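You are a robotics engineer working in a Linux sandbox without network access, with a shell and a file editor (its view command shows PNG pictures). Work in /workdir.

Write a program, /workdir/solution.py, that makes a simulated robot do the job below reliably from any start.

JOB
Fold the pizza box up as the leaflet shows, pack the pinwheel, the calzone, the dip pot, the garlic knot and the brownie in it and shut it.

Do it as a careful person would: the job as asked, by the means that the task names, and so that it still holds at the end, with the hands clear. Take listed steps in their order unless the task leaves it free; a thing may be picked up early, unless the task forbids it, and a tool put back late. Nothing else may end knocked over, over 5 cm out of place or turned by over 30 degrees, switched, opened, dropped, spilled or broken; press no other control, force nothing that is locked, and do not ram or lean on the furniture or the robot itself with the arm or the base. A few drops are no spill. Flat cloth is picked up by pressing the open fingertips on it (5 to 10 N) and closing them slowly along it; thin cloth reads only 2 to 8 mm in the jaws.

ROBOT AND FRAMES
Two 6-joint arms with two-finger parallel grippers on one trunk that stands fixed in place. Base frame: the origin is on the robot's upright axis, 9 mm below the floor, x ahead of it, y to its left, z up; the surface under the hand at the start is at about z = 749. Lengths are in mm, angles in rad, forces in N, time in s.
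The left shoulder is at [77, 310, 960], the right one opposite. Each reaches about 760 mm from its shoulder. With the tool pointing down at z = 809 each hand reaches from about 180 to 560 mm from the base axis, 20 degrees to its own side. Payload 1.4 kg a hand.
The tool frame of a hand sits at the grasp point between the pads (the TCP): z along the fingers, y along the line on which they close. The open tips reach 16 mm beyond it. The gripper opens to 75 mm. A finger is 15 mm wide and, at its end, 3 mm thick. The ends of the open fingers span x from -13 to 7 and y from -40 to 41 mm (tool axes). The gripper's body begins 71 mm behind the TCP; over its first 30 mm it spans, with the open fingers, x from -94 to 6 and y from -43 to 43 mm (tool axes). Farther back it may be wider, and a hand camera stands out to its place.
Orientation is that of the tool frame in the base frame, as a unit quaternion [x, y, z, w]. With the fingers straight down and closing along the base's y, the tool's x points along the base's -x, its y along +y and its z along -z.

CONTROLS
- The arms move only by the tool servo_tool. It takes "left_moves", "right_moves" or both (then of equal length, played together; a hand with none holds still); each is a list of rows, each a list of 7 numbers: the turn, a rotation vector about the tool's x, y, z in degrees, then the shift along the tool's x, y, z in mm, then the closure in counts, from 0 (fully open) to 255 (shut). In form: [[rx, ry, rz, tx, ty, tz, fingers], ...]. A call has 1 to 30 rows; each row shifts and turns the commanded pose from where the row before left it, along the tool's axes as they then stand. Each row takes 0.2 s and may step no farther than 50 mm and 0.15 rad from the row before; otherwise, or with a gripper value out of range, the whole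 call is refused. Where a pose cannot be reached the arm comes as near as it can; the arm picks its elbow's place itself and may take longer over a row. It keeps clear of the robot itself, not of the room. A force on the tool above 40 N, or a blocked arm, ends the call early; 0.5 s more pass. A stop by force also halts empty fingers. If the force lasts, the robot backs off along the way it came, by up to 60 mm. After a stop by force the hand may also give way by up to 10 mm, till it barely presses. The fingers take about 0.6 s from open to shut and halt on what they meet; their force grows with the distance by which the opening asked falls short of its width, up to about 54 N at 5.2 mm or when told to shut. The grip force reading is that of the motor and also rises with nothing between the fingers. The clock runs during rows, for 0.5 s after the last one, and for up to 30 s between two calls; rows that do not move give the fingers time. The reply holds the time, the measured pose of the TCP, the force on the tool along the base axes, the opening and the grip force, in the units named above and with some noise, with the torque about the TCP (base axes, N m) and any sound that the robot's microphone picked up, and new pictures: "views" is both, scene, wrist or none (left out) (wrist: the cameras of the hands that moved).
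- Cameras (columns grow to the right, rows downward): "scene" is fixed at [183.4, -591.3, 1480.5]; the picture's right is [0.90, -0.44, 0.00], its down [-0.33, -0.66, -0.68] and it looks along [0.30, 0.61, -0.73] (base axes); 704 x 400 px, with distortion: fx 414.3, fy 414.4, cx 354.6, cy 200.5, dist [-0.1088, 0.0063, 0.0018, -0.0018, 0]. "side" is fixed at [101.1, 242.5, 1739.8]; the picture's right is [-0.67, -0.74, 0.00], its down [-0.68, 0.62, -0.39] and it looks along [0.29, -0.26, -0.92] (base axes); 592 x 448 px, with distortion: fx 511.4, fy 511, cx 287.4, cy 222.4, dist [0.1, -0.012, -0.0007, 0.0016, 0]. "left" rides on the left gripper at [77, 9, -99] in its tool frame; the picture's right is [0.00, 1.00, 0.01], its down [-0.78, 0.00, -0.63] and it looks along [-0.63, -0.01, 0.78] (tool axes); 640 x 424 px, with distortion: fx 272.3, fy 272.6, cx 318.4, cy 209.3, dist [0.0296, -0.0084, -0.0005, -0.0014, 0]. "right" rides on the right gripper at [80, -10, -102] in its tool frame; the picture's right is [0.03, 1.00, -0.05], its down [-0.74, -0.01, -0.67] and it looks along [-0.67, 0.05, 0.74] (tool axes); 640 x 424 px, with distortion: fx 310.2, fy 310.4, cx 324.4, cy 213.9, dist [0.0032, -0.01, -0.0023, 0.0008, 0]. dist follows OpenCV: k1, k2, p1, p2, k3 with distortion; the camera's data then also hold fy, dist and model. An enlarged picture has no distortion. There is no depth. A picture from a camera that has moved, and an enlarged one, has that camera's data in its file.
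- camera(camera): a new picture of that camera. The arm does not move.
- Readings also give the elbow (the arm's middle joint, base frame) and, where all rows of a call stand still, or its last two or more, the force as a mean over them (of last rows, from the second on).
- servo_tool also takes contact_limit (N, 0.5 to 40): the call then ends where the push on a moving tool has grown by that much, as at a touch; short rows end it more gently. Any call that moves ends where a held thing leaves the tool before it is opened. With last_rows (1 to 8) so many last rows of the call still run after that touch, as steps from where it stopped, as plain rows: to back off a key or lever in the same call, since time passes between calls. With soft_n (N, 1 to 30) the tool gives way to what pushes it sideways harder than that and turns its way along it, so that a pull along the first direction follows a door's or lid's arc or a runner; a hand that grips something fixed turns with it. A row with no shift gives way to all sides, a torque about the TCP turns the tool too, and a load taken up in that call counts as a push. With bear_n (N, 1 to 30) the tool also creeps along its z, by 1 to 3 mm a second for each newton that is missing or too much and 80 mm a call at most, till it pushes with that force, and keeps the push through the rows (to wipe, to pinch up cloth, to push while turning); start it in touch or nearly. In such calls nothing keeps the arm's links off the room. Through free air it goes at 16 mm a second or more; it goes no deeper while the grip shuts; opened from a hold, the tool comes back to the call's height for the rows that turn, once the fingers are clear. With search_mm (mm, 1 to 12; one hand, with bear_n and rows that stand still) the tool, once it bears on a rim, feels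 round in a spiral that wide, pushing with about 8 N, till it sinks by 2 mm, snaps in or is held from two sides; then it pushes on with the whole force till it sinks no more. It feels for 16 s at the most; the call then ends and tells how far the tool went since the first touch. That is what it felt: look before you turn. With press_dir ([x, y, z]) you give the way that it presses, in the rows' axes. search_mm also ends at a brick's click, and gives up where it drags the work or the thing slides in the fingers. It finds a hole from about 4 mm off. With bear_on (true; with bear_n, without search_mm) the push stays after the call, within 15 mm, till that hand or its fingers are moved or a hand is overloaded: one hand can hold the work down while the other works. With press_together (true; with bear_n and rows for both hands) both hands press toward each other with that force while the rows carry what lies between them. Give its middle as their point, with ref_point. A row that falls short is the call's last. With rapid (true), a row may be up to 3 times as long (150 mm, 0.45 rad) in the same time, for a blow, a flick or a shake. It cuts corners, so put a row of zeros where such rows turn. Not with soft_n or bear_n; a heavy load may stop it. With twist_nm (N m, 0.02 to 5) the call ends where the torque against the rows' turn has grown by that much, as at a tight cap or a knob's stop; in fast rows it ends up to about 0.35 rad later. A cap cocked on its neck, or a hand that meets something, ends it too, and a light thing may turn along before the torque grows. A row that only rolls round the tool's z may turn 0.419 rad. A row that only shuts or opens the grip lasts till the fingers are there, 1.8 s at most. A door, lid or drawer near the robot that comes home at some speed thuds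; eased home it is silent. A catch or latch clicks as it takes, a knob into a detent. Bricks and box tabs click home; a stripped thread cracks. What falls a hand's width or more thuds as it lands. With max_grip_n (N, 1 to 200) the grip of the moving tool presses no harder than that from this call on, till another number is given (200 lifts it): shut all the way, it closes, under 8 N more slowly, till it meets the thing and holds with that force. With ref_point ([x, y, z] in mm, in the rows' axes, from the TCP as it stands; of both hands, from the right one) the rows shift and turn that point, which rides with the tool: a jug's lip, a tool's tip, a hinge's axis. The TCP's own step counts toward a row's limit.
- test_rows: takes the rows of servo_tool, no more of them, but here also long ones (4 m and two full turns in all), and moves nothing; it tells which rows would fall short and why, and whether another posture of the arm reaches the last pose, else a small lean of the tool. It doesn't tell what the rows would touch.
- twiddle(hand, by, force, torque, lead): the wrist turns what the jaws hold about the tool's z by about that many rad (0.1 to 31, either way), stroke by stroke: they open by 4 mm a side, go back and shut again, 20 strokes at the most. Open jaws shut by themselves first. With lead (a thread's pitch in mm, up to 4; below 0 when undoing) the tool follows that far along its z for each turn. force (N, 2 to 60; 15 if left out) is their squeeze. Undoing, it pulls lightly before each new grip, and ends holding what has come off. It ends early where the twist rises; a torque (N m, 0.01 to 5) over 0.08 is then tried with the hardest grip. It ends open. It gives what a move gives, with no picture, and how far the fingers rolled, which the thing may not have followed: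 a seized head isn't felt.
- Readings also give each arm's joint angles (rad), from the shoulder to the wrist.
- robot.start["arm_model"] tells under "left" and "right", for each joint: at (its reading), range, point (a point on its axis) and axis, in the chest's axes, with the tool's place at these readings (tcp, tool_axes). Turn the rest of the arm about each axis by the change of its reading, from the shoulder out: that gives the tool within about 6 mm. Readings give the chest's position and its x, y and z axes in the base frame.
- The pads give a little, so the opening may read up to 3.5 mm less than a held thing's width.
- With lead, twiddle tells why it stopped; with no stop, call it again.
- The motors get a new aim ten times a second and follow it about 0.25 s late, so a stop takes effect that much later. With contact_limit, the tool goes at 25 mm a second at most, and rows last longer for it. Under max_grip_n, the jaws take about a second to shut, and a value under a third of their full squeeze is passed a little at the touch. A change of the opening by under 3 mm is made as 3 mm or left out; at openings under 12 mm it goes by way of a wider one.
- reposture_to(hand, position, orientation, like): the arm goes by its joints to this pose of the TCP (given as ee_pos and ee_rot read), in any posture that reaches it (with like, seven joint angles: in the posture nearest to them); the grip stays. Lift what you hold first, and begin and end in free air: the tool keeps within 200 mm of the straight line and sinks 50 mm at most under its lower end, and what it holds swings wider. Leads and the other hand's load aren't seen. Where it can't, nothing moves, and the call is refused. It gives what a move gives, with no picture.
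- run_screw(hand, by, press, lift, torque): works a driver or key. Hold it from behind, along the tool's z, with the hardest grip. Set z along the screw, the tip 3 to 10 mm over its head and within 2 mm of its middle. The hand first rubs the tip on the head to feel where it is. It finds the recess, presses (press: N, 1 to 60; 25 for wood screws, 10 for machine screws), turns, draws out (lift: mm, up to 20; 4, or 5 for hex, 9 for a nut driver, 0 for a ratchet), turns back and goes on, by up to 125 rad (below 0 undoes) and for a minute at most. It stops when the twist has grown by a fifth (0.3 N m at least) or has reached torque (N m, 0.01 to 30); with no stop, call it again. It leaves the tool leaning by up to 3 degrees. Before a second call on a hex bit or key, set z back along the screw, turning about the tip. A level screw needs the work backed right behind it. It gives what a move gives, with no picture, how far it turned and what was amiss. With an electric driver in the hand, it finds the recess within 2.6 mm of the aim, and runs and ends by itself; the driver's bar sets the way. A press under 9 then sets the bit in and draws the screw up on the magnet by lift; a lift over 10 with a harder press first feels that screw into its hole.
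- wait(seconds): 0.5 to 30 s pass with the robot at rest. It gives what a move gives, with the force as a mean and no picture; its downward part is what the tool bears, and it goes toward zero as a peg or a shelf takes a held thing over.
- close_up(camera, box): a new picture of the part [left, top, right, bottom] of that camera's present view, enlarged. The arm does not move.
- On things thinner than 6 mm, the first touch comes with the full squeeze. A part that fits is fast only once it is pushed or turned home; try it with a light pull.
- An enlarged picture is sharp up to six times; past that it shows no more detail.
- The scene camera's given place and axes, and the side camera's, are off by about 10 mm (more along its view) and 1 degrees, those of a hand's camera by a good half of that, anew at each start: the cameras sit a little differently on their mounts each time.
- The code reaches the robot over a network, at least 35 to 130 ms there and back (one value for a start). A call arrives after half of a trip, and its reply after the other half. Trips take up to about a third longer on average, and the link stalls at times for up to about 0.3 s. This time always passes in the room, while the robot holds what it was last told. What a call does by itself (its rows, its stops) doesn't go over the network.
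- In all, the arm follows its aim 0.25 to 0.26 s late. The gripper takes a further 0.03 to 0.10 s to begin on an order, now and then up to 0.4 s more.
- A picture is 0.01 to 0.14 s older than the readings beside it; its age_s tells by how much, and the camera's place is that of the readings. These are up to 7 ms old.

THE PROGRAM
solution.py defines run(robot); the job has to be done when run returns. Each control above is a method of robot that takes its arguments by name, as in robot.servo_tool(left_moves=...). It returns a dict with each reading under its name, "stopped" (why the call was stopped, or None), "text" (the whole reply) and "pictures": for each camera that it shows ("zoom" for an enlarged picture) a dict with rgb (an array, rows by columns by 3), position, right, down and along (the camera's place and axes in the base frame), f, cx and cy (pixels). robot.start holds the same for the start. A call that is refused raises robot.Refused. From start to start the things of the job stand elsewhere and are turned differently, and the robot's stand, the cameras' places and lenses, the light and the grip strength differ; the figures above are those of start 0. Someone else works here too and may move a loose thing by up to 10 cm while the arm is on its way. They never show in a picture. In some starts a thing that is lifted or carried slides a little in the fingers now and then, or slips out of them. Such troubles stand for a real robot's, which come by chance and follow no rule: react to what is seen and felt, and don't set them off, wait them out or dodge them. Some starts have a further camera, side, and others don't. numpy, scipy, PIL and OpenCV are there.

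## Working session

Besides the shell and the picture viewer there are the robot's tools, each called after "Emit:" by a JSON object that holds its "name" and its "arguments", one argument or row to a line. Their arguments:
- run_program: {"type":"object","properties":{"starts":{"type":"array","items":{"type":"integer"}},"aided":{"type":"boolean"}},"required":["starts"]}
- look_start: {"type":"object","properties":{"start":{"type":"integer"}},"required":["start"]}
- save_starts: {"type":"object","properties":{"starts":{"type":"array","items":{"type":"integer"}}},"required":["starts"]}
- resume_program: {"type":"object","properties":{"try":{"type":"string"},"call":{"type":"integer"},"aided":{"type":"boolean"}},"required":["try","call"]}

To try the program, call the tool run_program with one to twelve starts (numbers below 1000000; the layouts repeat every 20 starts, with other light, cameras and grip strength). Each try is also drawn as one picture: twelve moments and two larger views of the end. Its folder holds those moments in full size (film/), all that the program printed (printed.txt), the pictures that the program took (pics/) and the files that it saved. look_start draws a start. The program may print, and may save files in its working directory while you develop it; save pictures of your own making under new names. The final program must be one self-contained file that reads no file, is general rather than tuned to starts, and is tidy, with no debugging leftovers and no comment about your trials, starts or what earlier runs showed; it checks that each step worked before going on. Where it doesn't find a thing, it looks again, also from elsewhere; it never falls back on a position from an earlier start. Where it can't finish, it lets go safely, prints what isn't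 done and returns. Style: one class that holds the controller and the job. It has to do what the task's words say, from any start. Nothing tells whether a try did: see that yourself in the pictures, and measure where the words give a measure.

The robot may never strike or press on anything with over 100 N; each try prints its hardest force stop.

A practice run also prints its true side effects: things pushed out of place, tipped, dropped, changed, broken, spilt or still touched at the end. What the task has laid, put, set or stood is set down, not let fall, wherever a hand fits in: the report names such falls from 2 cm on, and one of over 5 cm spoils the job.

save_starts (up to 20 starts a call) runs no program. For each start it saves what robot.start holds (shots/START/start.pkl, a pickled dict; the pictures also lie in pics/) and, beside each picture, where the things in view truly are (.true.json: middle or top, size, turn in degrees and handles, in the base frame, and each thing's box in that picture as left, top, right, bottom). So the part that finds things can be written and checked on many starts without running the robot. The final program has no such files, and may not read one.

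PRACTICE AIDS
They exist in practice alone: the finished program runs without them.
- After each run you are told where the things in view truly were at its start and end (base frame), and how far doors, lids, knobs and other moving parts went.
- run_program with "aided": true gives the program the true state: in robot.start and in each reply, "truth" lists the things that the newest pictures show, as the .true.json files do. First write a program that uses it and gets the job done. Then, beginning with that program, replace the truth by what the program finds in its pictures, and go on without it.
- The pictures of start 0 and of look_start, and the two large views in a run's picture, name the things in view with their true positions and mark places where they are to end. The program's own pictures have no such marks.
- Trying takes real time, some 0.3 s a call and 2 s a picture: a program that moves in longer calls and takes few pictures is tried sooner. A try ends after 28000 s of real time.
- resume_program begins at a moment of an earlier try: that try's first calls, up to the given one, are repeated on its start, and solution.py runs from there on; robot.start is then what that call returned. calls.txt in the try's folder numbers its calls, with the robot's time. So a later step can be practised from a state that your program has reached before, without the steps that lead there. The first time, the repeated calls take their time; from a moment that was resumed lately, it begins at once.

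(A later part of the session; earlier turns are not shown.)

```bash
cd /workdir && cat src/d_calib.py src/e_vision.py
```

```text
    # ------------------------------------------------------------------ pictures

    @staticmethod
    def as_view(name, picture):
        axes = np.stack([picture["right"], picture["down"], picture["along"]], 1)
        return {"name": name, "rgb": np.asarray(picture["rgb"]), "axes": turned(turn_of(axes)),
                "position": np.array(picture["position"], float), "f": picture["f"],
                "fy": picture.get("fy", picture["f"]), "cx": picture["cx"], "cy": picture["cy"],
                "dist": np.array(picture.get("dist", np.zeros(5)), float)}

    def camera_pose(self, hand, tip, axes, errors):
        lens, aim = self.mount[hand]
        return tip + axes @ (lens + errors["lens"]), axes @ turned(errors["aim"]) @ aim

    def look(self, name, points=None):
        """A new picture, enlarged round points if given, with the camera's place as well as it is known."""
        if name in SIDE:
            position, axes = self.camera_pose(name, *self.pose(name), self.errors[name])
        else:
            position, axes = self.fixed[name]["position"], self.fixed[name]["axes"]
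        if points is None:
            picture = self.robot.camera(camera=name)["pictures"][name]
        else:
            pixels, size = project(self.fixed[name], points)[0], np.array(self.fixed[name]["rgb"].shape[1::-1])
            frame = np.r_[np.clip(pixels.min(0) - 18, 0, size - 40), np.clip(pixels.max(0) + 18, 40, size)]
            picture = self.robot.close_up(camera=name, box=[int(v) for v in frame])["pictures"]["zoom"]
        arms = np.concatenate([arm_balls(hand, *self.pose(hand), self.width(hand)) + [0, 0, 0, 1 if hand == name else 6]
                               for hand in SIDE])
        return {**self.as_view(name, picture), "position": position, "axes": axes, "arms": arms}

    # ------------------------------------------------------------------ calibration on the flat blank

    def find_blank(self, views, table):
        """Set the box's pose to where the outline of the flat blank fits the views best."""
        cell = 4.0
        xs, ys = np.arange(-150, 950, cell), np.arange(-800, 900, cell)
        grid = np.stack([*np.meshgrid(xs, ys, indexing="ij"), np.full((len(xs), len(ys)), table)], -1)
        best = (-np.inf, None)
        for view in views:
            pixels, inside = project(view, grid)
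            plan = np.log(sample(view["rgb"].min(2).astype(np.float32), pixels) + 40)
            plan = cv2.GaussianBlur(plan, (0, 0), 1.2)
            slope = np.stack(np.gradient(plan), -1)
            slope = np.float32(slope / (np.linalg.norm(slope, axis=-1, keepdims=True) + 0.02) * inside[..., None])
            for yaw in np.arange(-60, 60.1, 1.5):
                r = rz(yaw)[:2, :2]
                cells = np.round(EDGE_POINTS[:, :2] @ r.T / cell).astype(int)
                low = cells.min(0)
                pattern = np.zeros((*(cells.max(0) - low + 1), 2), np.float32)
                np.add.at(pattern, tuple((cells - low).T), -EDGE_NORMALS[:, :2] @ r.T)
                _, score, _, (j, i) = cv2.minMaxLoc(cv2.matchTemplate(slope, pattern, cv2.TM_CCORR))
                if score > best[0]:
                    best = (score, {"x": xs[i - low[0]], "y": ys[j - low[1]], "z": table - CARD, "yaw": yaw})
        self.box.update(best[1])
        return best[0] / len(EDGE_POINTS)

    def fit_camera(self, view, doubt):
        """The camera's pose in the box frame from the flat blank's outline; doubt is in degrees."""
        turn = self.along(np.eye(3))
        first = turn.T @ (view["position"] - self.at(0, 0, 0))
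        hidden = behind_balls(view["position"], folded(self.box), view["arms"]) & (view["name"] in self.fixed)
        view = {**view, "position": first, "axes": turn.T @ view["axes"]}
        light = view["rgb"].min(2).astype(np.float32)
        pixels, inside = project(view, EDGE_POINTS - 12 * EDGE_NORMALS)
        if inside.sum() < 60:
            return None
        white = np.percentile(sample(light, pixels[inside]), 75)
        dark = cv2.morphologyEx(np.uint8(view["rgb"].max(2) < 0.3 * white), cv2.MORPH_OPEN, np.ones((9, 9)))
        free = 1 - cv2.dilate(dark, np.ones((9, 9)))
        soft = cv2.GaussianBlur(np.clip(light / white, 0.5, 0.9), (0, 0), 2.5)
        scale = 0.015 * np.linalg.norm(EDGE_POINTS - first, axis=1, keepdims=True)
        pairs = np.stack([EDGE_POINTS - scale * EDGE_NORMALS, EDGE_POINTS + scale * EDGE_NORMALS])[:, ::3]

        def contrast(axes):
            pixels, inside = project({**view, "axes": axes}, pairs)
            values = sample(soft, pixels)
            return np.sum(np.clip(values[0] - values[1], -0.15, 0.15) * inside.all(0) * sample(free, pixels[1], 0))

        steps = np.radians(np.linspace(-doubt, doubt, int(doubt / 1.2) * 2 + 1))
        view["axes"] = max((view["axes"] @ turned([a, b, c]) for a in steps for b in steps
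                            for c in 0.7 * steps[::2]), key=contrast)
        light = cv2.GaussianBlur(light, (0, 0), 0.7)

        def shifted(x):
            return {**view, "position": view["position"] + x[:3], "axes": view["axes"] @ turned(x[3:] / 200)}

        for reach in (14, 10, 7, 4, 3, 2, 2)[0 if doubt > 4 else 2:]:
            pixels, inside = project(view, EDGE_POINTS)
            along = unit(project(view, EDGE_POINTS + 0.5 * np.cross(UP, EDGE_NORMALS))[0] - pixels)
            normals = along[:, ::-1] * [-1, 1]
            offsets, strength = self.strongest_edge(light, pixels, normals, reach)
            found = pixels + normals * offsets[:, None]
            inside &= (sample(free, found, 0) > 0) & ~hidden
            use = inside & (strength > 0.03 * white)
            if use.sum() < 60:
                return None

            def misfit(x):
                miss = np.sum((project(shifted(x), EDGE_POINTS[use])[0] - found[use]) * normals[use], 1)
                return np.r_[miss, (view["position"] + x[:3] - first) / 30]

            fit = least_squares(misfit, np.zeros(6), loss="cauchy", f_scale=reach / 5)
            view = shifted(fit.x)
        share = np.sum(np.abs(fit.fun[:-3]) < 0.8) / inside.sum()
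        if share < 0.6:
            return None
        spread = np.linalg.inv(fit.jac.T @ fit.jac / 0.6 ** 2 + 1e-4 * np.eye(6)) + 0.3 ** 2 * np.eye(6)
        return {**view, "weight": np.linalg.inv(np.linalg.cholesky(spread)), "white": white, "share": share}

    @staticmethod
    def strongest_edge(image, pixels, normals, reach):
        """How far along each normal the image darkens most steeply, and by how much."""
        steps = np.arange(-reach - 1, reach + 1.01, 0.5)
        profiles = sample(image, pixels[:, None] + normals[:, None] * steps[:, None], 3)
        drops = profiles[:, :-2] - profiles[:, 2:]
        best, rows = drops[:, 1:-1].argmax(1) + 1, np.arange(len(pixels))
        before, peak, after = drops[rows, best - 1], drops[rows, best], drops[rows, best + 1]
        fine = np.clip(0.25 * (before - after) / np.minimum(before - 2 * peak + after, -1e-6), -0.5, 0.5)
        return steps[best + 1] + fine, peak * (peak >= np.maximum(before, after))

    def find_fingertips(self, hand, view):
        """The pixels of those open fingertips that show against a bright ground."""
        lens, aim = self.mount[hand]
        guesses, _ = project({**view, "position": lens, "axes": aim}, TIP_CORNERS - TIP)
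        roots, _ = project({**view, "position": lens, "axes": aim}, [[0, -47, -45], [0, 47, -45]])
        light = cv2.resize(view["rgb"].max(2).astype(np.float32), None, fx=3, fy=3, interpolation=cv2.INTER_CUBIC)
        tips = []
        for index, (guess, root) in enumerate(zip(np.int32(guesses * 3), np.int32(roots * 3))):
            left, top = guess[0] - 180, max(guess[1] - 180, 0)
            window = light[top:root[1], left:left + 360]
            black = np.percentile(window, 4)
            _, labels, stats, _ = cv2.connectedComponentsWithStats(np.uint8(window < 0.55 * black + 0.45 * view["white"]))
            if len(stats) < 2:
                continue
            ys, xs = np.nonzero(labels == 1 + stats[1:, 4].argmax())
            if ys.min() > 10 and np.ptp(xs[ys < ys.min() + 45]) < 75:
                tips.append((index, (np.array([left + xs[ys < ys.min() + 5].mean() + 0.5, top + ys.min()])) / 3 - 0.5))
        return tips

    def calibration_poses(self, hand, view, count):
        """Varied poses above the blank from which the hand's camera sees much of its outline."""
        random, options = np.random.default_rng(0), []
        for _ in range(3000):
            tip = self.at(*random.uniform([-140, -200, 60], [140, 300, 150]))
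            axes = facing(*random.uniform([0, -35], [360, 10])) @ rx(random.uniform(-35, 35))
            q = self.motor_angles(hand, tip, axes)
            lens, aim = self.camera_pose(hand, tip, axes, self.errors[hand])
            if slack(q) < 0.1 or q[2] < 0.7 or min(lens[0], (tip + axes @ [-95, 0, -90])[0], tip[0] - 30) < 210:
                continue
            pixels, inside = project({**view, "position": lens, "axes": aim}, self.along(EDGE_POINTS.T).T + self.at(0, 0, 0))
            if np.sum(inside & (pixels[:, 1] < 290)) > 230 and self.surroundings(hand, tip, axes, OPEN) > 25:
                options.append((q, tip, axes))
        angles = np.array([option[0] for option in options])
        scaled = angles / angles.std(0)
        chosen = [int(np.argmin(np.linalg.norm(scaled - scaled.mean(0), axis=1)))]
        while len(chosen) < count:
            chosen.append(int(np.argmax(np.linalg.norm(scaled[:, None] - scaled[chosen], axis=2).min(1))))
        return [options[k][1:] for k in sorted(chosen, key=lambda k: angles[k, 5] * SIDE[hand])]

    def survey(self, hand):
        """Look at the flat blank from many poses; note what each tells about the arm."""
        shots, tips, lags = [], [], []
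        self.opening[hand] = OPEN
        for tip, axes in self.calibration_poses(hand, self.look(hand), 12):
            before = self.joints(hand)
            self.swing({hand: (tip, axes)}, rest=2)
            q = self.joints(hand)
            lags.append((q - before, self.lag(hand), gravity_torques(hand, q)))
            shot = self.fit_camera(self.look(hand), 9)
            if shot:
                shots.append({**shot, "q": q, "lag": np.clip(self.lag(hand) / (0.5 * FRICTION), -1, 1)})
                tips += self.find_fingertips(hand, shot)
        self.park(hand)
        moved, lag, load = np.array(lags).transpose(1, 2, 0)
        for j in range(6):
            way = np.sign(moved[j]) * (0.3 + 0.075 * np.abs(load[j]) if j == 1 else 1)
            use = np.abs(moved[j]) > 0.03
            rows = np.r_[np.c_[way, np.ones(len(way))][use], [[1, 0], [0, 1.5]]]
            fit = np.linalg.lstsq(rows, np.r_[-lag[j][use], FRICTION[j], 0], rcond=None)[0]
            self.friction[hand][j], self.bias[hand][j] = fit
        return shots, {k: np.median([p for i, p in tips if i == k], 0) for k in {i for i, _ in tips}}

    def adjust(self, shots, tips, fixed):
        """Fit the errors of both arms and the blank's pose to all that the cameras saw."""
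        stacks = {hand: {key: np.array([shot[key] for shot in shots[hand]])
                         for key in ("q", "lag", "weight", "position", "axes")} for hand in SIDE}

        def miss(shot, position, axes, x):
            return np.concatenate([(position - x[:3]) @ rz(x[3]) - shot["position"],
                                   200 * turn_of(np.swapaxes(shot["axes"], -1, -2) @ rz(-x[3]) @ axes)], -1)

        def arm_misfit(hand, x, vector):
            errors, stack = unpack_errors(vector), stacks[hand]
            poses = self.camera_pose(hand, *true_pose(hand, stack["q"], errors, stack["lag"]), errors)
            misses = apply(stack["weight"], miss(stack, *poses, x))
            misses /= (1 + np.sum(misses ** 2, 1, keepdims=True) / 16) ** 0.3
            middle = np.array([350.0, 200 * SIDE[hand], 850.0])
            drift = true_pose(hand, inverse(hand, middle, DOWN), errors)[0] - middle
            lens, aim = self.camera_pose(hand, TIP, np.eye(3), errors)
            pixels, _ = project({**shots[hand][0], "position": lens, "axes": aim}, TIP_CORNERS)
            return np.concatenate([vector, misses.ravel(), drift / 5,
                                   *((pixels[k] - seen) / 0.7 for k, seen in tips[hand].items())])

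        def misfit(x):
            parts = [arm_misfit(hand, x, vector) for hand, vector in zip(SIDE, x[4:].reshape(2, -1))]
            for name, shot in fixed.items():
                parts.append(miss(shot, self.fixed[name]["position"], self.fixed[name]["axes"], x) / [12, 12, 12, 3, 3, 3])
            return np.concatenate(parts)

        fit = least_squares(misfit, np.r_[[self.box[k] for k in PLACE], np.zeros(2 * ERROR_COUNT)], max_nfev=15)
        self.box.update(zip(PLACE, fit.x))
        self.errors = dict(zip(SIDE, map(unpack_errors, fit.x[4:].reshape(2, -1))))
        for name, shot in fixed.items():
            self.fixed[name].update(position=self.at(*shot["position"]), axes=self.along(shot["axes"]))
        return float(np.sqrt(np.mean(fit.fun ** 2)))

    def sight_blank(self):
        """Find the blank with the fixed cameras; gives their poses in its frame."""
        shots, places = {}, []
        for name in self.fixed:
            view = self.look(name)
            self.find_blank([view], 745.0)
            if shot := self.fit_camera(view, 3):
                turn = view["axes"] @ shot["axes"].T
                yaw = np.degrees(np.arctan2(turn[1, 0], turn[0, 0]))
                places.append([*(view["position"] - turn @ shot["position"]), yaw])
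                close = self.look(name, EDGE_POINTS @ turn.T + places[-1][:3])
                close.update(position=self.at(*shot["position"]), axes=self.along(shot["axes"]))
                fine = self.fit_camera(close, 0) or shot
                shots[name] = {**shot, "position": fine["position"], "axes": fine["axes"]}
                self.note(name, shot["share"], fine["share"], fine["position"] - shot["position"])
        if not shots:
            raise Trouble("the flat blank is not in view")
        self.box.update(zip(PLACE, np.mean(places, 0)))
        return shots

    def calibrate(self):
        """Find the blank and use it to measure how the arms and cameras truly stand."""
        self.park(*SIDE)
        fixed, shots, tips = self.sight_blank(), {}, {}
        for hand in SIDE:
            shots[hand], tips[hand] = self.survey(hand)
            self.note(hand, len(shots[hand]), tips[hand], np.degrees(self.friction[hand]), np.degrees(self.bias[hand]))
        rms = self.adjust(shots, tips, fixed)
        self.note("adjusted", rms, [self.box[k] for k in PLACE])
        self.keep("cal", (shots, tips, fixed))

    # ------------------------------------------------------------------ looking at the table

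    def viewpoint(self, hand, points, distance, other):
        """A free pose on the hand's own side from which its camera sees points past the fingers."""
        count, uniform, middle = 3000, self.random.uniform, points.mean(0)
        axes = facing(uniform(0, 360, count), uniform(-35, 35, count)) @ rx(uniform(-30, 30, count))
        lens, aim = self.camera_pose(hand, NONE, axes, self.errors[hand])
        rays = apply(aim, unit(uniform([-0.4, -0.4, 1], [0.4, -0.1, 1], (count, 3))))
        tips = middle - lens - rays * distance * uniform(0.85, 1.15, (count, 1))
        seen = (points - (tips + lens)[:, None]) @ aim
        u, v = np.abs(seen[..., 0] / seen[..., 2]), seen[..., 1] / seen[..., 2]
        shown = np.mean((u < 0.95) & (v > -0.62) & (v < np.where(u < 0.18, 0.3, np.where(u > 0.6, 0.05, -0.13))), 1)
        q = inverse(hand, tips, axes)
        scores = shown - 0.6 * rays[:, 2] - 0.05 * np.abs(q - self.joints(hand)).max(1)
        wrists = tips - axes @ (TCP + TIP)
        aside = np.minimum(tips[:, 1] * SIDE[hand], wrists[:, 1] * SIDE[hand]) - middle[1] * SIDE[hand]
        order = np.argsort(-scores + 9 * (slack(q) < 0.2) + 9 * (aside < 100))[:80]
        gaps = self.clearance(hand, tips[order], axes[order], OPEN, other)
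        hidden = behind_balls(self.fixed["scene"]["position"], points, arm_balls(hand, tips[order], axes[order], OPEN))
        best = order[np.argmax(scores[order] - 0.4 * hidden.mean(1) + 0.1 * np.minimum(gaps, 28))]
        return tips[best], axes[best]

    def look_around(self, points, distance):
        """Pictures of points from the cameras of both hands and from the fixed ones."""
        self.opening = {hand: OPEN for hand in SIDE}
        for _ in range(6):
            with suppress(Trouble):
                right = self.viewpoint("right", points, distance, self.parking("left"))
                self.swing({"right": right, "left": self.viewpoint("left", points, distance, right)}, rest=2)
                break
        return [self.look(hand) for hand in SIDE] + [self.look(name, points) for name in self.fixed]

    def in_sight(self, view, points):
        """The pixels of points, and which of them are in the picture and not behind an arm."""
        pixels, inside = project(view, points)
        hidden = behind_balls(view["position"], points.reshape(-1, 3), view["arms"])
        return pixels, inside & ~hidden.reshape(inside.shape)

    def bare_table(self, view, grid):
        """For points on the table: from 0 where a view shows card or metal to 1 for wood, and a weight."""
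        rgb = cv2.GaussianBlur(view["rgb"].astype(np.float32), (0, 0), 1.0)
        warmth = np.log((rgb[..., 0] + 25) / (rgb[..., 2] + 25))

        def typical(offset):
            pixels, seen = self.in_sight(view, folded(self.box, EDGE_POINTS + offset * EDGE_NORMALS))
            return np.median(sample(warmth, pixels[seen])) if seen.sum() > 30 else 0.0

        card = typical(-12)
        contrast = max(typical(12) - card, 0.001)
        pixels, seen = self.in_sight(view, grid)
        return np.clip((sample(warmth, pixels) - card) / (0.8 * contrast), 0, 1), seen * contrast ** 2

    def map_table(self, views):
        """Find the tray, the leaflet that stands behind it, and the table's edge."""
        cell = 3.0
        grid = np.moveaxis(np.mgrid[300:900:cell, -600:600:cell, 0:1], 0, -1)[:, :, 0] + self.box["z"] * UP
        plans, weights = np.swapaxes([self.bare_table(view, grid + 3 * UP) for view in views], 0, 1)
        wood = (np.sum(plans * weights, 0) + 0.002) / (np.sum(weights, 0) + 0.003)
        frames, spots = panel_frames(self.box), np.dstack([grid, np.full(wood.shape, 3.0)])
        wood[np.min([panel_gaps(spots, frames, name) for name in PANELS], 0) < 0] = 1
        wood = cv2.GaussianBlur(np.float32(wood), (0, 0), 1.0)

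        def step(points, normal):
            inner, outer = (sample(wood.T, (points + side * normal - grid[0, 0]) / cell) for side in (-5, 5))
            return np.mean(outer - inner, -1)

        best, rim = (-np.inf,), np.moveaxis(np.mgrid[-180:181:cell, -270:271:cell, 0:1], 0, -1)[:, :, 0]
        for yaw in np.arange(-36, 36.1, 1.0):
            out = np.max(np.abs(rim @ rz(yaw))[..., :2] - [46, 210], -1)
            pattern = (out > 0) * (out < 15) * 1.0 - (out < 0) * (out > -18)
            _, score, _, (j, i) = cv2.minMaxLoc(cv2.filter2D(wood - 1, -1, np.float32(pattern)))
            best = max(best, (score, yaw, i, j))
        axes, middle, half = rz(best[1]), grid[best[2:]].copy(), np.array([46.0, 210.0, 30.0])
        for k, reach in ((1, 60), (0, 15)):
            line = np.linspace(-0.8, 0.8, 25)[:, None] * half[1 - k] * axes[:, 1 - k]
            sizes = half[k] + np.arange(-reach, reach + 1)
            low, high = (sizes[step(middle + line + sizes[:, None, None] * way, way).argmax()]
                         for way in (-axes[:, k], axes[:, k]))
            middle, half[k] = middle + (high - low) / 2 * axes[:, k], (high + low) / 2
        self.blocks.update({"tray": (middle, axes, half - [0, 0, 16]), "food": (middle, axes, half - [10, 10, 0])})
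        self.table_edge = (axes[:, 0], np.min(folded(self.box) @ axes[:, 0]))
        line = np.linspace(-220, 220, 45)[:, None] * ALONG
        foot, turn = max(((middle + (half[0] + gap) * axes[:, 0], rz(best[1] + yaw))
                          for gap in range(8, 120, 3) for yaw in range(-20, 21)),
                         key=lambda edge: step(edge[0] + line @ edge[1].T, -edge[1][:, 0]))
        self.blocks["leaflet"] = (foot + turn @ ry(14) @ [100, 0, 0], turn @ ry(14), np.array([100.0, 330.0, 380.0]))
        self.keep("wood", wood)
        self.note("tray", middle, best[1], half, "leaflet", (foot - middle) @ axes[:, 0] - half[0])

    def survey_table(self):
        strip = np.array([self.at(x, y, 0) for x in (110, 230, 330) for y in range(-200, 401, 100)])
        self.map_table([self.look(name) for name in self.fixed] + self.look_around(strip, 380)[:2])

    def confirm_box(self):
        """Check from where the hands are that the box still stands where it was seen."""
        before = dict(self.box)
        self.track_box([self.look(name) for name in (*SIDE, "scene")])
        if np.max(np.linalg.norm(folded({**before, **{k: self.box[k] for k in PLACE}}) - folded(before), axis=1)) > 10:
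            raise Trouble("the box has been moved")
        self.box = before

    def observe(self):
        """Measure where the box stands and how far each panel is folded."""
        views = self.look_around(folded(self.box)[::12], 370)
        self.track_box(views)
        return views
```

```bash
cd /workdir && cat src/g_job.py
```

```text
    # ------------------------------------------------------------------ making room

    def margins(self, routine, shapes, places):
        """The room that a routine and these shapes of the box have with the box at each of places."""
        turns, margins = rz(places[:, 3]), np.full(len(places), 99.0)
        normal, edge = self.table_edge
        ends = places[:, None, :3] + np.array([[0, -130, 0], [0, 130, 0]]) @ np.swapaxes(turns, 1, 2)
        margins = np.minimum(margins, np.min(ends @ normal, 1) - edge - 65)
        for shape in shapes:
            margins = np.minimum(margins, self.box_room(shape, places))
        for part in routine:
            for tip, axes, *load in part["stops"][::-1][::1 + len(part["stops"]) // 6]:
                alive = margins > min(-15, margins.max() - 1)
                tips = places[alive, :3] + turns[alive] @ tip
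                room = self.room(part["hand"], tips, turns[alive] @ axes, part["opening"], [turns[alive] @ v for v in load])
                margins[alive] = np.minimum(margins[alive], room)
        return margins

    @staticmethod
    def crowding(routine, places):
        """How near the arms come to each other in a routine, with the box at each of places."""
        turns, balls, gaps = rz(places[:, 3]), {}, [np.full(len(places), 99.0)]
        for part in [*openers(routine).values(), *routine]:
            for tip, axes, *_ in part["stops"][::-1][::1 + len(part["stops"]) // 6]:
                balls[part["hand"]] = arm_balls(part["hand"], places[:, :3] + turns @ tip, turns @ axes, part["opening"])
                if len(balls) == 2:
                    gaps.append([ball_gaps(*pair).min() for pair in zip(*balls.values())])
        return np.min(gaps, 0) + 3

    def box_room(self, shape, places):
        """How far the box is from the things round it, at each of places."""
        points = folded({**shape, **dict.fromkeys(PLACE, 0.0)})[::5]
        points = places[:, None, :3] + points @ np.swapaxes(rz(places[:, 3]), 1, 2)
        balls = np.dstack([points, np.zeros(points.shape[:2])])
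        gaps = [block_gaps(balls, block) for block in self.blocks.values()] + [ball_gaps(balls, arm) - 8 for arm in self.reserved]
        return np.min([*gaps, 530 - np.abs(points[..., 1])], (0, 2))

    def margin(self, routine, shapes=()):
        """The room that a routine has with the box where it stands."""
        here = np.array([[self.box[k] for k in PLACE]])
        return min(self.margins(routine, shapes, here)[0], self.crowding(routine, here)[0])

    def arrange(self, options, shapes):
        """Choose one of the routines that options gives; move the box first if none has room."""
        for enough in (6, 4, 2, 0, -4):
            here, routines = np.array([[self.box[k] for k in PLACE]]), options()
            forms = [{**self.box, **shape} for shape in ({}, *shapes)]
            margins = [self.margin(routine, forms[1:]) for routine in routines]
            self.note("margins", margins)
            if max(margins) >= enough:
                return routines[np.argmax(margins)]
            shifts = np.r_[self.random.normal(0, [45, 110, 0, 12], (3000, 4)), self.random.normal(0, [15, 30, 0, 4], (700, 4))]
            handles = self.handles()
            grips = [gripping(*handle) for handle in handles] or [sliding(0), sliding(55)]
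            carrying = np.array([self.margins(grip, [], here + shifts).clip(max=self.margins(grip, [], here)) for grip in grips])
            on_the_way = np.min([self.box_room(self.box, here + shifts * k) for k in (0.2, 0.4, 0.6, 0.8)], 0)
            free = on_the_way > min(5, self.box_room(self.box, here)[0] - 1)
            free &= carrying.max(0) > min(2, carrying.max() - 1)
            shifts, carrying = shifts[free], carrying[:, free]
            there = np.array([self.margins(routine, forms, here + shifts) for routine in routines])
            effort = np.linalg.norm(shifts * [1, 1, 0, 3], axis=1) / 25
            few = np.argsort(effort - np.minimum(there.max(0), 20))[:150]
            there = np.minimum(there[:, few], [self.crowding(routine, here + shifts[few]) for routine in routines]).max(0)
            there = np.minimum(there, self.crowding(grips[0], here + shifts[few]))
            choice = np.argmax(np.minimum(there, 20) - effort[few])
            best = few[choice]
            self.note("move", here[0], "by", shifts[best], there[choice], carrying[:, best])
            if there[choice] > max(margins) + 2:
                if handles:
                    self.carry(here[0] + shifts[best], *handles[carrying[:, best].argmax()])
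                else:
                    self.slide(here[0] + shifts[best], 55 * carrying[:, best].argmax())
                self.observe()
        raise Trouble("there is no room to work on the box")

    def slide(self, place, x):
        """Slide the open blank to a place under the shut fingertips of both hands."""
        start, routine = np.array([self.box[k] for k in PLACE]), sliding(x, 8)
        self.begin(routine)
        ways = {hand: [] for hand in SIDE}
        for values in np.linspace(start, place, 6):
            self.box.update(zip(PLACE, values))
            for part in routine:
                ways[part["hand"]].append(self.placed(part["stops"])[-1])
        goals = {hand: way[-1][0] for hand, way in ways.items()}
        for _ in range(10):
            self.play({hand: self.track(hand, way, 12, 2) for hand, way in ways.items()})
            misses = {hand: (goals[hand] - self.pose(hand)[0]) * [1, 1, 0] for hand in SIDE}
            self.note("   insist", np.int32(np.r_[misses["left"][:2], misses["right"][:2]]))
            if max(map(np.linalg.norm, misses.values())) < 5:
                break
            ways = {hand: [(way[-1][0] + capped(1.5 * misses[hand], 14), *way[-1][1:])] for hand, way in ways.items()}
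        ends = {hand: self.pose(hand) for hand in SIDE}
        self.play({hand: self.track(hand, [(tip, axes, -8 * UP, NONE), (tip, axes), (tip + 90 * UP, axes)], 20, 0)
                   for hand, (tip, axes) in ends.items()})

    def carry(self, place, hand, point, axes):
        """Carry the box to a place by a wall."""
        start = np.array([self.box[k] for k in PLACE])
        self.begin(gripping(hand, point, axes))
        way = []
        for values in np.linspace(start, place, 5):
            self.box.update(zip(PLACE, values))
            way += self.placed([stop(point + 3 * UP, axes)])
        self.move(hand, *way, step=12, rest=1)
        self.insist(hand, way[-1:] * 3, 12, 15)
        self.perform(releasing(hand, point, axes))

    def handles(self):
        """The grips by which the box can be carried as it is now."""
        if self.locked():
            return [("right", FRONT_GRIP, leaning(0))]
        return [(hand, np.array([97.5 * out, 0, 28]), outward(hand, -10)) for hand in SIDE
                for name, out in (("far side", 1), ("near side", -1)) if self.box[name] > 70]

    def begin(self, routine):
        """Go to the start of a routine and perform it, unless the box has been moved meanwhile."""
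        self.approach(routine)
        self.confirm_box()
        self.perform(routine)

    # ------------------------------------------------------------------ folding

    def crease(self, name, options, top, wanted, passable, shapes=()):
        """Bend a panel to top, and then as much farther as it takes for it to stay at the angle wanted."""
        for attempt in range(5):
            if self.box[name] >= ((wanted + passable) / 2 if attempt < 2 else passable):
                return
            self.note("AGAIN" if attempt else "first", name, self.box[name], top)
            try:
                self.begin(self.arrange(lambda: options(top), shapes))
            except Trouble as trouble:
                self.note("TROUBLE", trouble)
                self.let_go()
            self.observe()
            if self.box[name] > wanted - 25:
                top += np.clip(1.2 * (wanted - self.box[name]), 0, 10)
        if self.box[name] < passable:
            raise Trouble(f"the {name} does not stay folded")

    def fold_sides(self):
        def pinches(name):
            return [pinch_side(hand, name) for hand in SIDE]

        for name in sorted(("far side", "near side"), key=lambda name: -min(6, max(map(self.margin, pinches(name))))):
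            self.crease(name, lambda _: pinches(name), 0, 24, 17)
            self.crease(name, lambda top: [fold_side(hand, name, self.box, top) for hand in SIDE], 147, 88, 80)
            self.mark(name)

    def fold_ears(self):
        for name in ("far back ear", "near back ear", "near front ear", "far front ear"):
            self.crease(name, lambda top: [fold_ear(name, self.box, top)], 153, 87, 72)
            self.mark(name)

    def locked(self):
        return self.box["front wall"] > 80 and self.box["wall top"] + self.box["inner wall"] > 165

    def lock_front(self):
        if self.locked():
            return
        self.crease("front wall", lambda _: [raise_front(wall) for wall in (-1, 1)], 0, 36, 28)
        self.mark("front up")
        routine = self.arrange(lambda: [roll_front(wall, self.box) for wall in (-1, 1)], [])
        self.begin(routine[:-2])
        self.mark("rolled")
        self.heard, foot = "", np.array([0, -98, 9])
        for farthest in (-15, -20, -20):
            self.perform([act("right", 34, *[stop(foot + 2 * ALONG, leaning(0))] * 4, firm=20), act("right", SHUT, rest=4)])
            for lean in range(-5, farthest - 1, -5):
                self.perform([act("right", SHUT, stop(foot, leaning(lean)), rest=1)])
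                if self.heard.count("click") > 1:
                    break
            self.move("right", self.pose("right"))
            if self.heard.count("click") > 1:
                break
        self.perform([act("right", 40, *(stop(foot + z * UP, leaning(-5)) for z in (3, 3, 80)), step=20), *routine[-2:]])
        self.observe()
        if not self.locked():
            raise Trouble("the front wall does not lock")
        self.mark("locked")

    def fold_lid(self):
        raised = [{"back wall": angle} for angle in (15, 30, 50, 70, 90)]
        self.crease("back wall", lambda _: [raise_lid(self.box, x) for x in (30, -30)], 90, 30, 22, raised)
        self.mark("raised")
        for name, top, wanted, passable in (("near wing", 157, 89, 83), ("far wing", 157, 89, 83), ("flap", 100, 56, 45)):
            self.crease(name, lambda top: [held(fold_lid_edge(name, self.box, top, tilt)) for tilt in (12, 22, 32)],
                        top, wanted, passable)
            self.mark(name)

    # ------------------------------------------------------------------ packing

    def packed(self, name):
        return name in self.food and np.max(np.abs(self.local(self.food[name][:3])[:2])) < 80

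    def elbow_room(self, name, hand, tips, axes, width, panels=PANELS):
        """How far the hand and its arm are from the table, panels of the box and all the food but name."""
        balls, frames = arm_balls(hand, tips, axes, width)[..., :-UPPER_ARM, :], panel_frames(self.box)
        body = balls[..., 2 * len(FINGER_BALLS):, :]
        body[..., 3] += 6
        gaps = [panel_gaps(balls, frames, panel).min(-1) for panel in panels if panel != "base"]
        gaps += [ball_gaps(balls, food_balls(other, piece)).min(-1) for other, piece in self.food.items() if other != name]
        return np.min([*gaps, np.min(body[..., 2] - body[..., 3], -1) - self.box["z"] - 4], 0)

    def grip_width(self, name):
        return np.ptp(FOOD[name][:, 1]) * self.food[name][4]

    def grip_point(self, name, axes):
        return self.food[name][:3] + 4 * UP + (axes @ [2, 0, 8]) * [1, 1, 0]

    def grips(self, name, panels=PANELS):
        """The ways to take a piece of food past these panels, the best first: merit, hand, heading and pitch."""
        headings, period, grips = np.arange(0, 360, 4.0), SYMMETRY.get(name, 1), []
        askew = np.abs((headings - self.food[name][3] + period / 2) % period - period / 2)
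        opening = min(OPEN, self.grip_width(name) + 22)
        for hand, pitch in product(SIDE, (-5, -18, -28, -36, -44, -50)):
            axes = facing(headings, pitch)
            tips = [self.grip_point(name, axes) + back * retreat(axes) for back in (0, 20, 45, 75)]
            gaps = np.min([self.room(hand, tip, axes, opening, apart=("tray", "food")) for tip in tips[::3]]
                          + [self.elbow_room(name, hand, tip, axes, opening, panels) for tip in tips], 0)
            merits = np.minimum(gaps, 14) + 6 * np.minimum(gaps - 4, 0) - askew * period / 270 + pitch / 5
            grips.append((merits.max(), hand, headings[merits.argmax()], pitch))
        return sorted(grips, reverse=True)

    def make_way(self, name):
        """See to it that the box is within reach of the hand that takes a piece of food, and not in its way."""
        grip, unhindered = self.grips(name)[0], self.grips(name, ())[0]
        _, hand, heading, pitch = grip if grip[0] > min(0, unhindered[0] - 3) else unhindered
        axes, yaw = facing(heading, pitch), self.box["yaw"]
        packed = {other: self.local(self.food[other][:3]) for other in filter(self.packed, FOOD)}
        self.reserved = [arm_balls(hand, self.grip_point(name, axes) + back * retreat(axes), axes, OPEN) for back in (0, 60)]
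        try:
            self.arrange(lambda: [reaching(hand)], [])
        finally:
            self.reserved = []
            for other, place in packed.items():
                self.food[other][:4] = *self.at(*place), self.food[other][3] + self.box["yaw"] - yaw

    def best_place(self, name, hand, heading, pitch):
        """The pose that sets a piece down as far toward a free corner of the box as there is room, and its merit."""
        x, y, turn = np.mgrid[-64:65:4.0, -64:65:4.0, 0:360:15.0].reshape(3, -1)
        turn += (self.box["yaw"] - heading) % 15
        piece, period = self.food[name], SYMMETRY.get(name, 1)
        yaw = heading + np.round((piece[3] - heading) / period) * period
        spots = np.c_[x, y, np.full(len(x), CARD)] @ rz(self.box["yaw"]).T + self.at(0, 0, 0)
        pieces = np.c_[spots, yaw + turn, np.full(len(x), piece[4])]
        extent = np.abs(self.local(food_points(name, pieces))[..., :2] - [0, 2]).max(1)
        gaps = 86 - extent.max(1)
        for other in self.food.keys() - {name}:
            gaps = np.minimum(gaps, ball_gaps(food_balls(name, pieces), food_balls(other, self.food[other])).min(1))
        outward_merit = (np.abs(x) + np.abs(y - 2)) / 8 * (sum(map(self.packed, FOOD)) < len(FOOD) - 1)
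        few = np.argsort(-2 * np.minimum(gaps, 5) - outward_merit - self.random.uniform(0, 3, len(x)))[:1500]
        axes = facing(heading + turn[few], pitch)
        tips = spots[few] + self.grip_point(name, axes) - piece[:3] + UP
        opening = self.grip_width(name) + 9
        gaps = np.min([gaps[few], self.elbow_room(name, hand, tips, axes, opening),
                       *(self.room(hand, tips + rise * UP, axes, opening) - 2 for rise in (0, 75))], 0)
        merits = 0.2 * np.minimum(gaps, 12) + np.minimum(gaps - 5, 0) + 5 * np.minimum(gaps - 1, 0) + outward_merit[few]
        best = merits.argmax()
        return merits[best], gaps[best], (tips[best], axes[best]), pieces[few[best]]

    def plan_fetch(self, name):
        """The hand, the grip and the place for a piece of food."""
        plans = []
        for merit, hand, heading, pitch in self.grips(name)[:5]:
            if not plans or merit + 15 > max(plan[0] for plan in plans):
                more, gap, pose, piece = self.best_place(name, hand, heading, pitch)
                plans.append((merit + more, gap, hand, facing(heading, pitch), pose, piece))
                self.note("  plan", name, hand, heading, pitch, merit, more, gap, self.local(piece[:3]))
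        return max(plans, key=lambda plan: plan[0])

    def take(self, name, hand, axes):
        """Close in on a piece of food under the hand's camera, grip it gently and lift it."""
        self.opening[hand] = min(OPEN, self.grip_width(name) + 22)
        self.park(OTHER[hand])
        self.swing({hand: (self.grip_point(name, axes) + 75 * retreat(axes), axes)}, rest=2)
        for back in (38, 0):
            before = self.food[name]
            if not self.spot(name, [self.look(hand)]) or np.linalg.norm(self.food[name][:2] - before[:2]) > 14:
                self.move(hand, (self.pose(hand)[0] + 50 * UP, axes))
                raise Trouble(f"the {name} has been moved")
            self.insist(hand, [(self.grip_point(name, axes) + (back + more) * retreat(axes), axes) for more in (22, 10, 0, 0)], 10, 8)
        tip = self.grip_point(name, axes)
        self.note("  at grip", self.pose(hand)[0] - tip)
        self.opening[hand] = SHUT
        self.move(hand, rest=9, squeeze=GENTLE)
        self.note("  gripped", self.width(hand), self.grip_width(name))
        self.move(hand, (tip + 15 * UP, axes), (tip + 30 * UP + 50 * retreat(axes), axes), step=12, squeeze=GENTLE)

    def holds(self, name, hand):
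        return self.width(hand) > 0.45 * self.grip_width(name)

    def fetch(self, name):
        """Take a piece of food and set it down in the box."""
        self.mark("fetch " + name)
        self.make_way(name)
        _, gap, hand, axes, (tip, turn), piece = self.plan_fetch(name)
        if gap < -3:
            raise Trouble(f"there is no room for the {name} in the box")
        self.take(name, hand, axes)
        if self.holds(name, hand):
            self.swing({hand: (tip + 75 * UP, turn)}, rest=1, squeeze=GENTLE)
        if not self.holds(name, hand):
            raise Trouble(f"the {name} has slipped from the fingers")
        self.confirm_box()
        self.insist(hand, [(tip + rise * UP, turn) for rise in (58, 45, 25, 10, 0)], 10, 7, GENTLE)
        self.note("  at place", self.pose(hand)[0] - tip, self.width(hand))
        self.opening[hand] = min(OPEN, max(self.width(hand) + 11, self.grip_width(name) + 5))
        self.move(hand, rest=3)
        self.move(hand, (tip + 75 * UP, turn), step=12, rest=1)
        self.food[name] = piece
        self.spot(name, [self.look(hand)])

    def find_food(self):
        """Look at the tray and into the box, and find every piece of food."""
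        middle, axes, half = self.blocks["tray"]
        tray = middle + np.array([(x, y, 0) for x in (-1, 1) for y in np.linspace(-1, 1, 7)]) * half @ axes.T
        views = self.observe() + self.look_around(tray, 330)
        self.search_food(views)

    def pack(self):
        for _ in range(8):
            self.find_food()
            if all(map(self.packed, FOOD)):
                return
            try:
                for name in FOOD:
                    if name in self.food and not self.packed(name):
                        self.fetch(name)
            except Trouble as trouble:
                self.note("TROUBLE", trouble)
                self.let_go()
        raise Trouble("not packed: " + ", ".join(name for name in FOOD if not self.packed(name)))

    def let_go(self):
        """Take the load off both hands, open them and lift them clear of the box."""
        for hand in SIDE:
            with suppress(Trouble):
                tip, axes = self.pose(hand)
                self.move(hand, (tip, axes), rest=1, squeeze=GENTLE)
                self.opening[hand] = min(OPEN, self.width(hand) + 20)
                self.move(hand, (tip, axes), (tip, axes), (tip + max(self.box["z"] + 110 - tip[2], 0) * UP, axes))
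            with suppress(self.robot.Refused):
                self.settle(hand)

    # ------------------------------------------------------------------ shutting

    def shut(self):
        upright = [{"back wall": 90, "lid": angle} for angle in (0, 45)]
        self.mark("to shut")
        self.crease("lid", lambda _: [shut_lid(self.box)], 90, 91, 85, upright)
        self.mark("shut")
```

```bash
cd /workdir && cat dev/devrun.py dev/prim.py dev/x7.py dev/x9.py dev/lib.py; cat last.sh; grep -n "def pinch_side" -A32 runs/059_start3/solution.py
```

```text
LIMIT = 10
import pickle, time, base64, zlib, traceback, copy
np.set_printoptions(precision=1, suppress=True, linewidth=220)
TRUE = {'left side':'near side','right side':'far side','left front ear':'near front ear','right front ear':'far front ear','left back ear':'near back ear','right back ear':'far back ear','front wall':'front wall','wall top':'wall top','inner wall':'inner wall','back wall':'back wall','lid':'lid','left lid wing':'near wing','right lid wing':'far wing','lid flap':'flap'}
def strip(o):
    if isinstance(o, dict): return {k: (np.zeros(v.shape[:2]+(0,), np.uint8) if k == 'rgb' else strip(v)) for k, v in o.items()}
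    if isinstance(o, (list, tuple)): return type(o)(strip(v) for v in o)
    return copy.deepcopy(o)
def fmt(v):
    if isinstance(v, (float, np.floating)): return '%.2f' % v if abs(v) < 10 else '%.1f' % v
    if isinstance(v, dict): return '{' + ', '.join(f'{k}: {fmt(x)}' for k, x in v.items()) + '}'
    if isinstance(v, (list, tuple)): return '[' + ', '.join(fmt(x) for x in v) + ']'
    return str(v)
class Tap:
    def __init__(s, robot):
        s.r = robot; s.start = robot.start; s.Refused = robot.Refused; s.n = 0; s.log = []; s.truth = {}; s.job = None; s.said = {}
    def __getattr__(s, name):
        f = getattr(s.r, name)
        def g(**k):
            r = f(**k); s.n += 1
            if name == 'test_rows': return r
            for t in r.get('truth') or []: s.truth[t['name']] = {**t, 'n': s.n}
            s.log.append({**strip(r), 'n': s.n, 'call': name, 'state': s.job.state() if r.get('pictures') else None, 'cmd': dict(s.job.command)})
            extra = [l for l in r['text'].split('\n') if name == 'servo_tool' and not l.startswith(('clock', 'left_', 'right_', 'chest', 'left joints', 'right joints', 'stops so far'))]
            if r.get('stopped') or extra: s.job.note('!!', str(r.get('stopped') or extra)[:110])
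            return r
        return g
class Dev(PizzaBoxJob):
    def __init__(s, robot):
        t = Tap(robot); t.job = s; s.kept = {}; s.out = open('notes.txt', 'w')
        super().__init__(t)
        if STATE:
            st = pickle.loads(zlib.decompress(base64.b64decode(STATE))); t.n = st.pop('n'); s.__dict__.update(st)
    def state(s): return {**strip({k: v for k, v in s.__dict__.items() if k not in ('robot', 'kept', 'out')}), 'n': s.robot.n}
    def note(s, *a):
        print(f'[{s.robot.n} {s.reading["clock"]:.0f}s]', *map(fmt, a), file=s.out, flush=True)
        if a[0] in ('TROUBLE', 'AGAIN'):
            s.robot.troubles = s.robot.__dict__.get('troubles', 0) + 1
            if s.robot.troubles > LIMIT: raise RuntimeError('too many troubles')
    def keep(s, k, v): s.kept[k] = strip(v)
    def mark(s, k): s.kept['mark ' + k] = s.state(); s.note('MARK', k)
    def tr(s, tag='', pic=False):
        if pic: s.shot()
        if isinstance(tag, dict) and not tag['stops']:
            h = tag['hand']; tag = '%s w%.1f g%.0f' % (h[0].upper(), s.width(h), s.reading[h + '_gripper_force'])
        if isinstance(tag, dict):
            h = tag['hand']; p, r = s.pose(h); e = s.local(p) - tag['stops'][-1][0]
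            tag = '%s %s e%s r%s w%.1f g%.0f' % (h[0].upper(), np.int32(np.round(s.local(p))), np.int32(np.round(e)), np.int32(np.round(np.degrees(turn_of(s.along(np.eye(3)).T @ r @ tag['stops'][-1][1].T)))), s.width(h), s.reading[h + '_gripper_force'])
            tag = re.sub(r'\[ +', '[', re.sub(' +', ' ', tag))
        T = s.robot.truth; n = s.robot.n; o = []
        if 'pizza box' in T:
            b = T['pizza box']; short = lambda k: ''.join(w[0] for w in k.split()) if k not in ('front wall', 'lid', 'flap') else k.split()[0]
            now = {short(v): T['pizza box ' + k]['now'] for k, v in TRUE.items() if 'pizza box ' + k in T and T['pizza box ' + k]['n'] == n}
            if b['n'] == n: now.update(X=b['centre'][0], Y=b['centre'][1], YAW=b['yaw'], TILT=b.get('tilt', 0))
                if abs(v - s.robot.said.get(k, 0)) > 1.01: s.robot.said[k] = v; o.append('%s=%.0f' % (k, v))
        s.note(tag, '|', *o)
    def track_box(s, views):
        truebox(s, False, len(views))
        if len(views) > 3: s.tr('seen')
    def true_food(s, k):
        t = s.robot.truth[k]; c = np.array(t['centre']) + s.off[:3]
        return np.array([c[0], c[1], t['foot_top_z'][0] + s.off[2], t['yaw'], t['size'][1] / np.ptp(FOOD[k][:, 1])])
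    def spot(s, name, views):
        old = s.food[name]; s.food[name] = s.true_food(name); s.note('  spot', s.food[name][:3] - old[:3], s.robot.truth[name].get('tilt')); return True
    def search_food(s, views):
        s.food = {k: s.true_food(k) for k in FOOD}; s.note('food', {k[:3]: np.int32(s.local(v[:3])) for k, v in s.food.items()})
    def shot(s, p=(0, 0, 20), w=420, cams=('scene', 'side')):
        for c in cams:
            v = s.fixed[c]; P = s.at(*p); (u, vv), _ = project(v, P); r = v['f'] * w / 2 / np.linalg.norm(P - v['position']); H, W = v['rgb'].shape[:2]
            s.robot.close_up(camera=c, box=[int(max(0, u - r)), int(max(0, vv - r * .7)), int(min(W, u + r)), int(min(H, vv + r * .7))])
def run(robot):
    j = Dev(robot)
    t0 = time.time()
    try: experiment(j)
    except Exception: j.note('\n'.join([l for l in traceback.format_exc().split('\n') if '^^' not in l and not l.startswith('  File')][-3:]))
    j.note('real', time.time() - t0, 'cpu', time.process_time())
    pickle.dump(j.robot.log, open('log.pkl', 'wb')); pickle.dump(j.kept, open('kept.pkl', 'wb'))
D=np.radians
FOODS=('pinwheel','calzone','dip pot','garlic knot','brownie')
def from_truth(T,box,n):
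    box=dict(box); got=[]
    for k,v in TRUE.items():
        t=T.get('pizza box '+k)
        if t: box[v]=t['now']
        if t and t['n']>=n: got.append((v,t['pivot']))
    b=T['pizza box']; free=[k for k in ('back wall','lid','near side','far side','front wall','wall top') if k not in dict(got)]
    def res(x):
        F=panel_frames({**box,**dict(zip([*PLACE,*free],x))}); w=1 if b['n']>=n else .01
        return np.concatenate([F[v][0]@[*PANELS[v][1],1.5]+F[v][1]-p for v,p in got]+[w*(x[:3]+[0,0,1.5]-b['centre']),[w*(x[3]-b['yaw'])],.02*(x[4:]-[box[k] for k in free])])
    box.update(zip([*PLACE,*free],least_squares(res,[*b['centre'],b['yaw'],*[box[k] for k in free]],loss='soft_l1').x)); return box
def truebox(j,look=True,k=4):
    if look: j.look(list(j.fixed)[-1])
    t=from_truth(j.robot.truth,j.box,j.robot.n-k+1)
    if not hasattr(j,'off'): j.off=np.array([j.box[k]-t[k] for k in PLACE]); j.note('off',j.off); j.z0=j.box['z']
    j.box.update(t); j.box.update(zip(PLACE,j.off+[t[k] for k in PLACE]),z=j.z0)
def experiment(j):
    if not STATE: j.calibrate(); truebox(j); j.survey_table(); j.mark("cal")
    j.fold_sides(); j.fold_ears(); j.lock_front(); j.fold_lid(); j.pack(); j.shut()
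def experiment(j):
    if not STATE: j.calibrate(); truebox(j); j.survey_table(); j.mark("cal")
    j.fold_sides()
import glob,pickle,json,os,sys
exec(''.join(open(f).read() for f in sorted(glob.glob('/workdir/src/*.py'))))
np.set_printoptions(precision=2,suppress=True,linewidth=200)
PizzaBoxJob.note=lambda s,*a:print(*a)
PizzaBoxJob.keep=PizzaBoxJob.mark=PizzaBoxJob.tr=lambda s,*a,**k:None
class Fake:
    def __init__(s,st): s.start=st
def from_start(n): return PizzaBoxJob(Fake(pickle.load(open(f'/workdir/shots/{n}/start.pkl','rb'))))
def true_start(n):
    return {t['name']:t for f in glob.glob(f'/workdir/shots/{n}/pics/*.true.json') for t in json.load(open(f))['things']}
def rundir(run): return sorted(glob.glob(f'/workdir/runs/{run}*'))[0]
def kept(run): return pickle.load(open(rundir(run)+'/kept.pkl','rb'))
def from_state(st):
    import copy
    j=PizzaBoxJob.__new__(PizzaBoxJob); j.__dict__.update(copy.deepcopy(st)); return j
def load(run):
    d=rundir(run); log=pickle.load(open(d+'/log.pkl','rb'))
    fs=[f for f in sorted(glob.glob(d+'/pics/*.png'),key=lambda f:int(os.path.basename(f).split('_')[0])) if '/000_' not in f][::-1]
    for e in log[::-1]:
        for k,p in (e.get('pictures') or {}).items():
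            f=next(f for f in fs if f.endswith(k+'.png')); fs.remove(f)
            p['rgb']=cv2.imread(f)[:,:,::-1].copy(); p['file']=f
    return log
D=np.radians
def views_of(run,first=0,last=10**9):
    out=[]
    for e in load(run):
        if e.get('pictures') and first<=e['n']<=last:
            j=from_state(e['state']); k,p=next(iter(e['pictures'].items()))
            name=k if k!='zoom' else min(j.fixed,key=lambda c:np.linalg.norm(j.fixed[c]['position']-p['position']))
            class R:
                def camera(s,camera): return {'pictures':{camera:p}}
            j.robot=R(); out.append({**j.look(name),'n':e['n'],'truth':e.get('truth'),'job':j,'zoom':k=='zoom'})
    return out
CALS='057_start1 056_start2 057_start3 054_start5 056_start8 057_start10 057_start12 056_start15 057_start16'.split()
def from_cal(run):
    j=from_state(kept(run)['mark cal']); j.blocks['trunk']=TRUNK
    if 'food' not in j.blocks: m,a,h=j.blocks['tray']; j.blocks.update(tray=(m,a,h-[0,0,16]),food=(m,a,h-[10,10,0]))
    return j
#!/bin/bash
# last.sh [run]: notes of a run (default newest)
d=$(ls -d /workdir/runs/$1/ 2>/dev/null | grep start || ls -d /workdir/runs/$1*/ | sort | tail -1); echo $d; cat $d/notes.txt | python3 -c "
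import sys,re
o=''
for l in sys.stdin:
    m=re.search(r'insist \[(.*)\]',l)
    if m: o+=' '+','.join(m[1].split()) if ${I:-0} else ''
    else: print(re.sub(r' \d+s\]',']',l.rstrip()).replace(' w75.0 g0','').replace('r[0 0 0] ','')[:${W:-150}],o); o=''
"
451:def pinch_side(hand, name, box):
452-    """Start a flat side: one finger pins the base while the other presses on the side's edge and lifts it.
453-
454-    The pad has little hold on an edge that lies on the table, so a first small pinch makes room for a second.
455-    """
456-    out = np.sign(PANELS[name][1][0])
457-    jaw, axis, y = np.sign(outward(hand)[0, 1] * out), -out * ALONG, 80 * SIDE[hand]
458-
459-    def outer(z, load=0.0):
460-        return stop((157 * out, y, z), ry(4 * out) @ outward(hand), (1.5, 37.5 * jaw, 16), -load * UP)
461-
462-    def inner(roll, load, moment=0.0, z=3.0):
463-        return stop((79.3 * out, y, z), ry(-roll * out) @ outward(hand), (1.5, (-33.5 if roll > 0 else -37.5) * jaw, 16),
464-                    -load * (UP + 0.15 * out * ACROSS), moment * axis)
465-
466-    def pinch(top):
467-        lift = (inner(roll, 20 - roll / 15, min(0.1, roll / 200)) for roll in np.arange(2.5, top + 1, 4.5))
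468-        return [act(hand, OPEN, outer(70), outer(5), outer(0, 1), rest=1),
469-                act(hand, OPEN, *(inner(-2.3, load, -0.3 - load / 140) for load in (5, 9, 15, 20)), step=3, rest=1),
470-                act(hand, SHUT, rest=4, squeeze=20), act(hand, SHUT, *lift, squeeze=20),
471-                act(hand, OPEN, inner(top, 10), inner(top, 4), inner(top, 0), inner(top / 2, 0, z=45), outer(70))]
472-
473-    return pressed(OTHER[hand], -92 * SIDE[hand], 18, pinch(25) * int(box[name] < 5) + pinch(43))
474-
475-
476-def fold_side(hand, name, box, top):
477-    """Bend a started side over to the angle top, from where it springs back to upright."""
478-    out, now = np.sign(PANELS[name][1][0]), min(box[name], 75)
479-    hinge, aside = np.array([96.5 * out, 55 * SIDE[hand], 1.5]), 9 * out * ACROSS
480-    contact = (7, 37.5 * np.sign(outward(hand)[0, 1] * out), 16)
481-
482-    def pad(angle, push=0.0, away=NONE):
483-        spoke, normal = rz(90 * out) @ arc(angle), rz(90 * out) @ arc(angle + 90)
```

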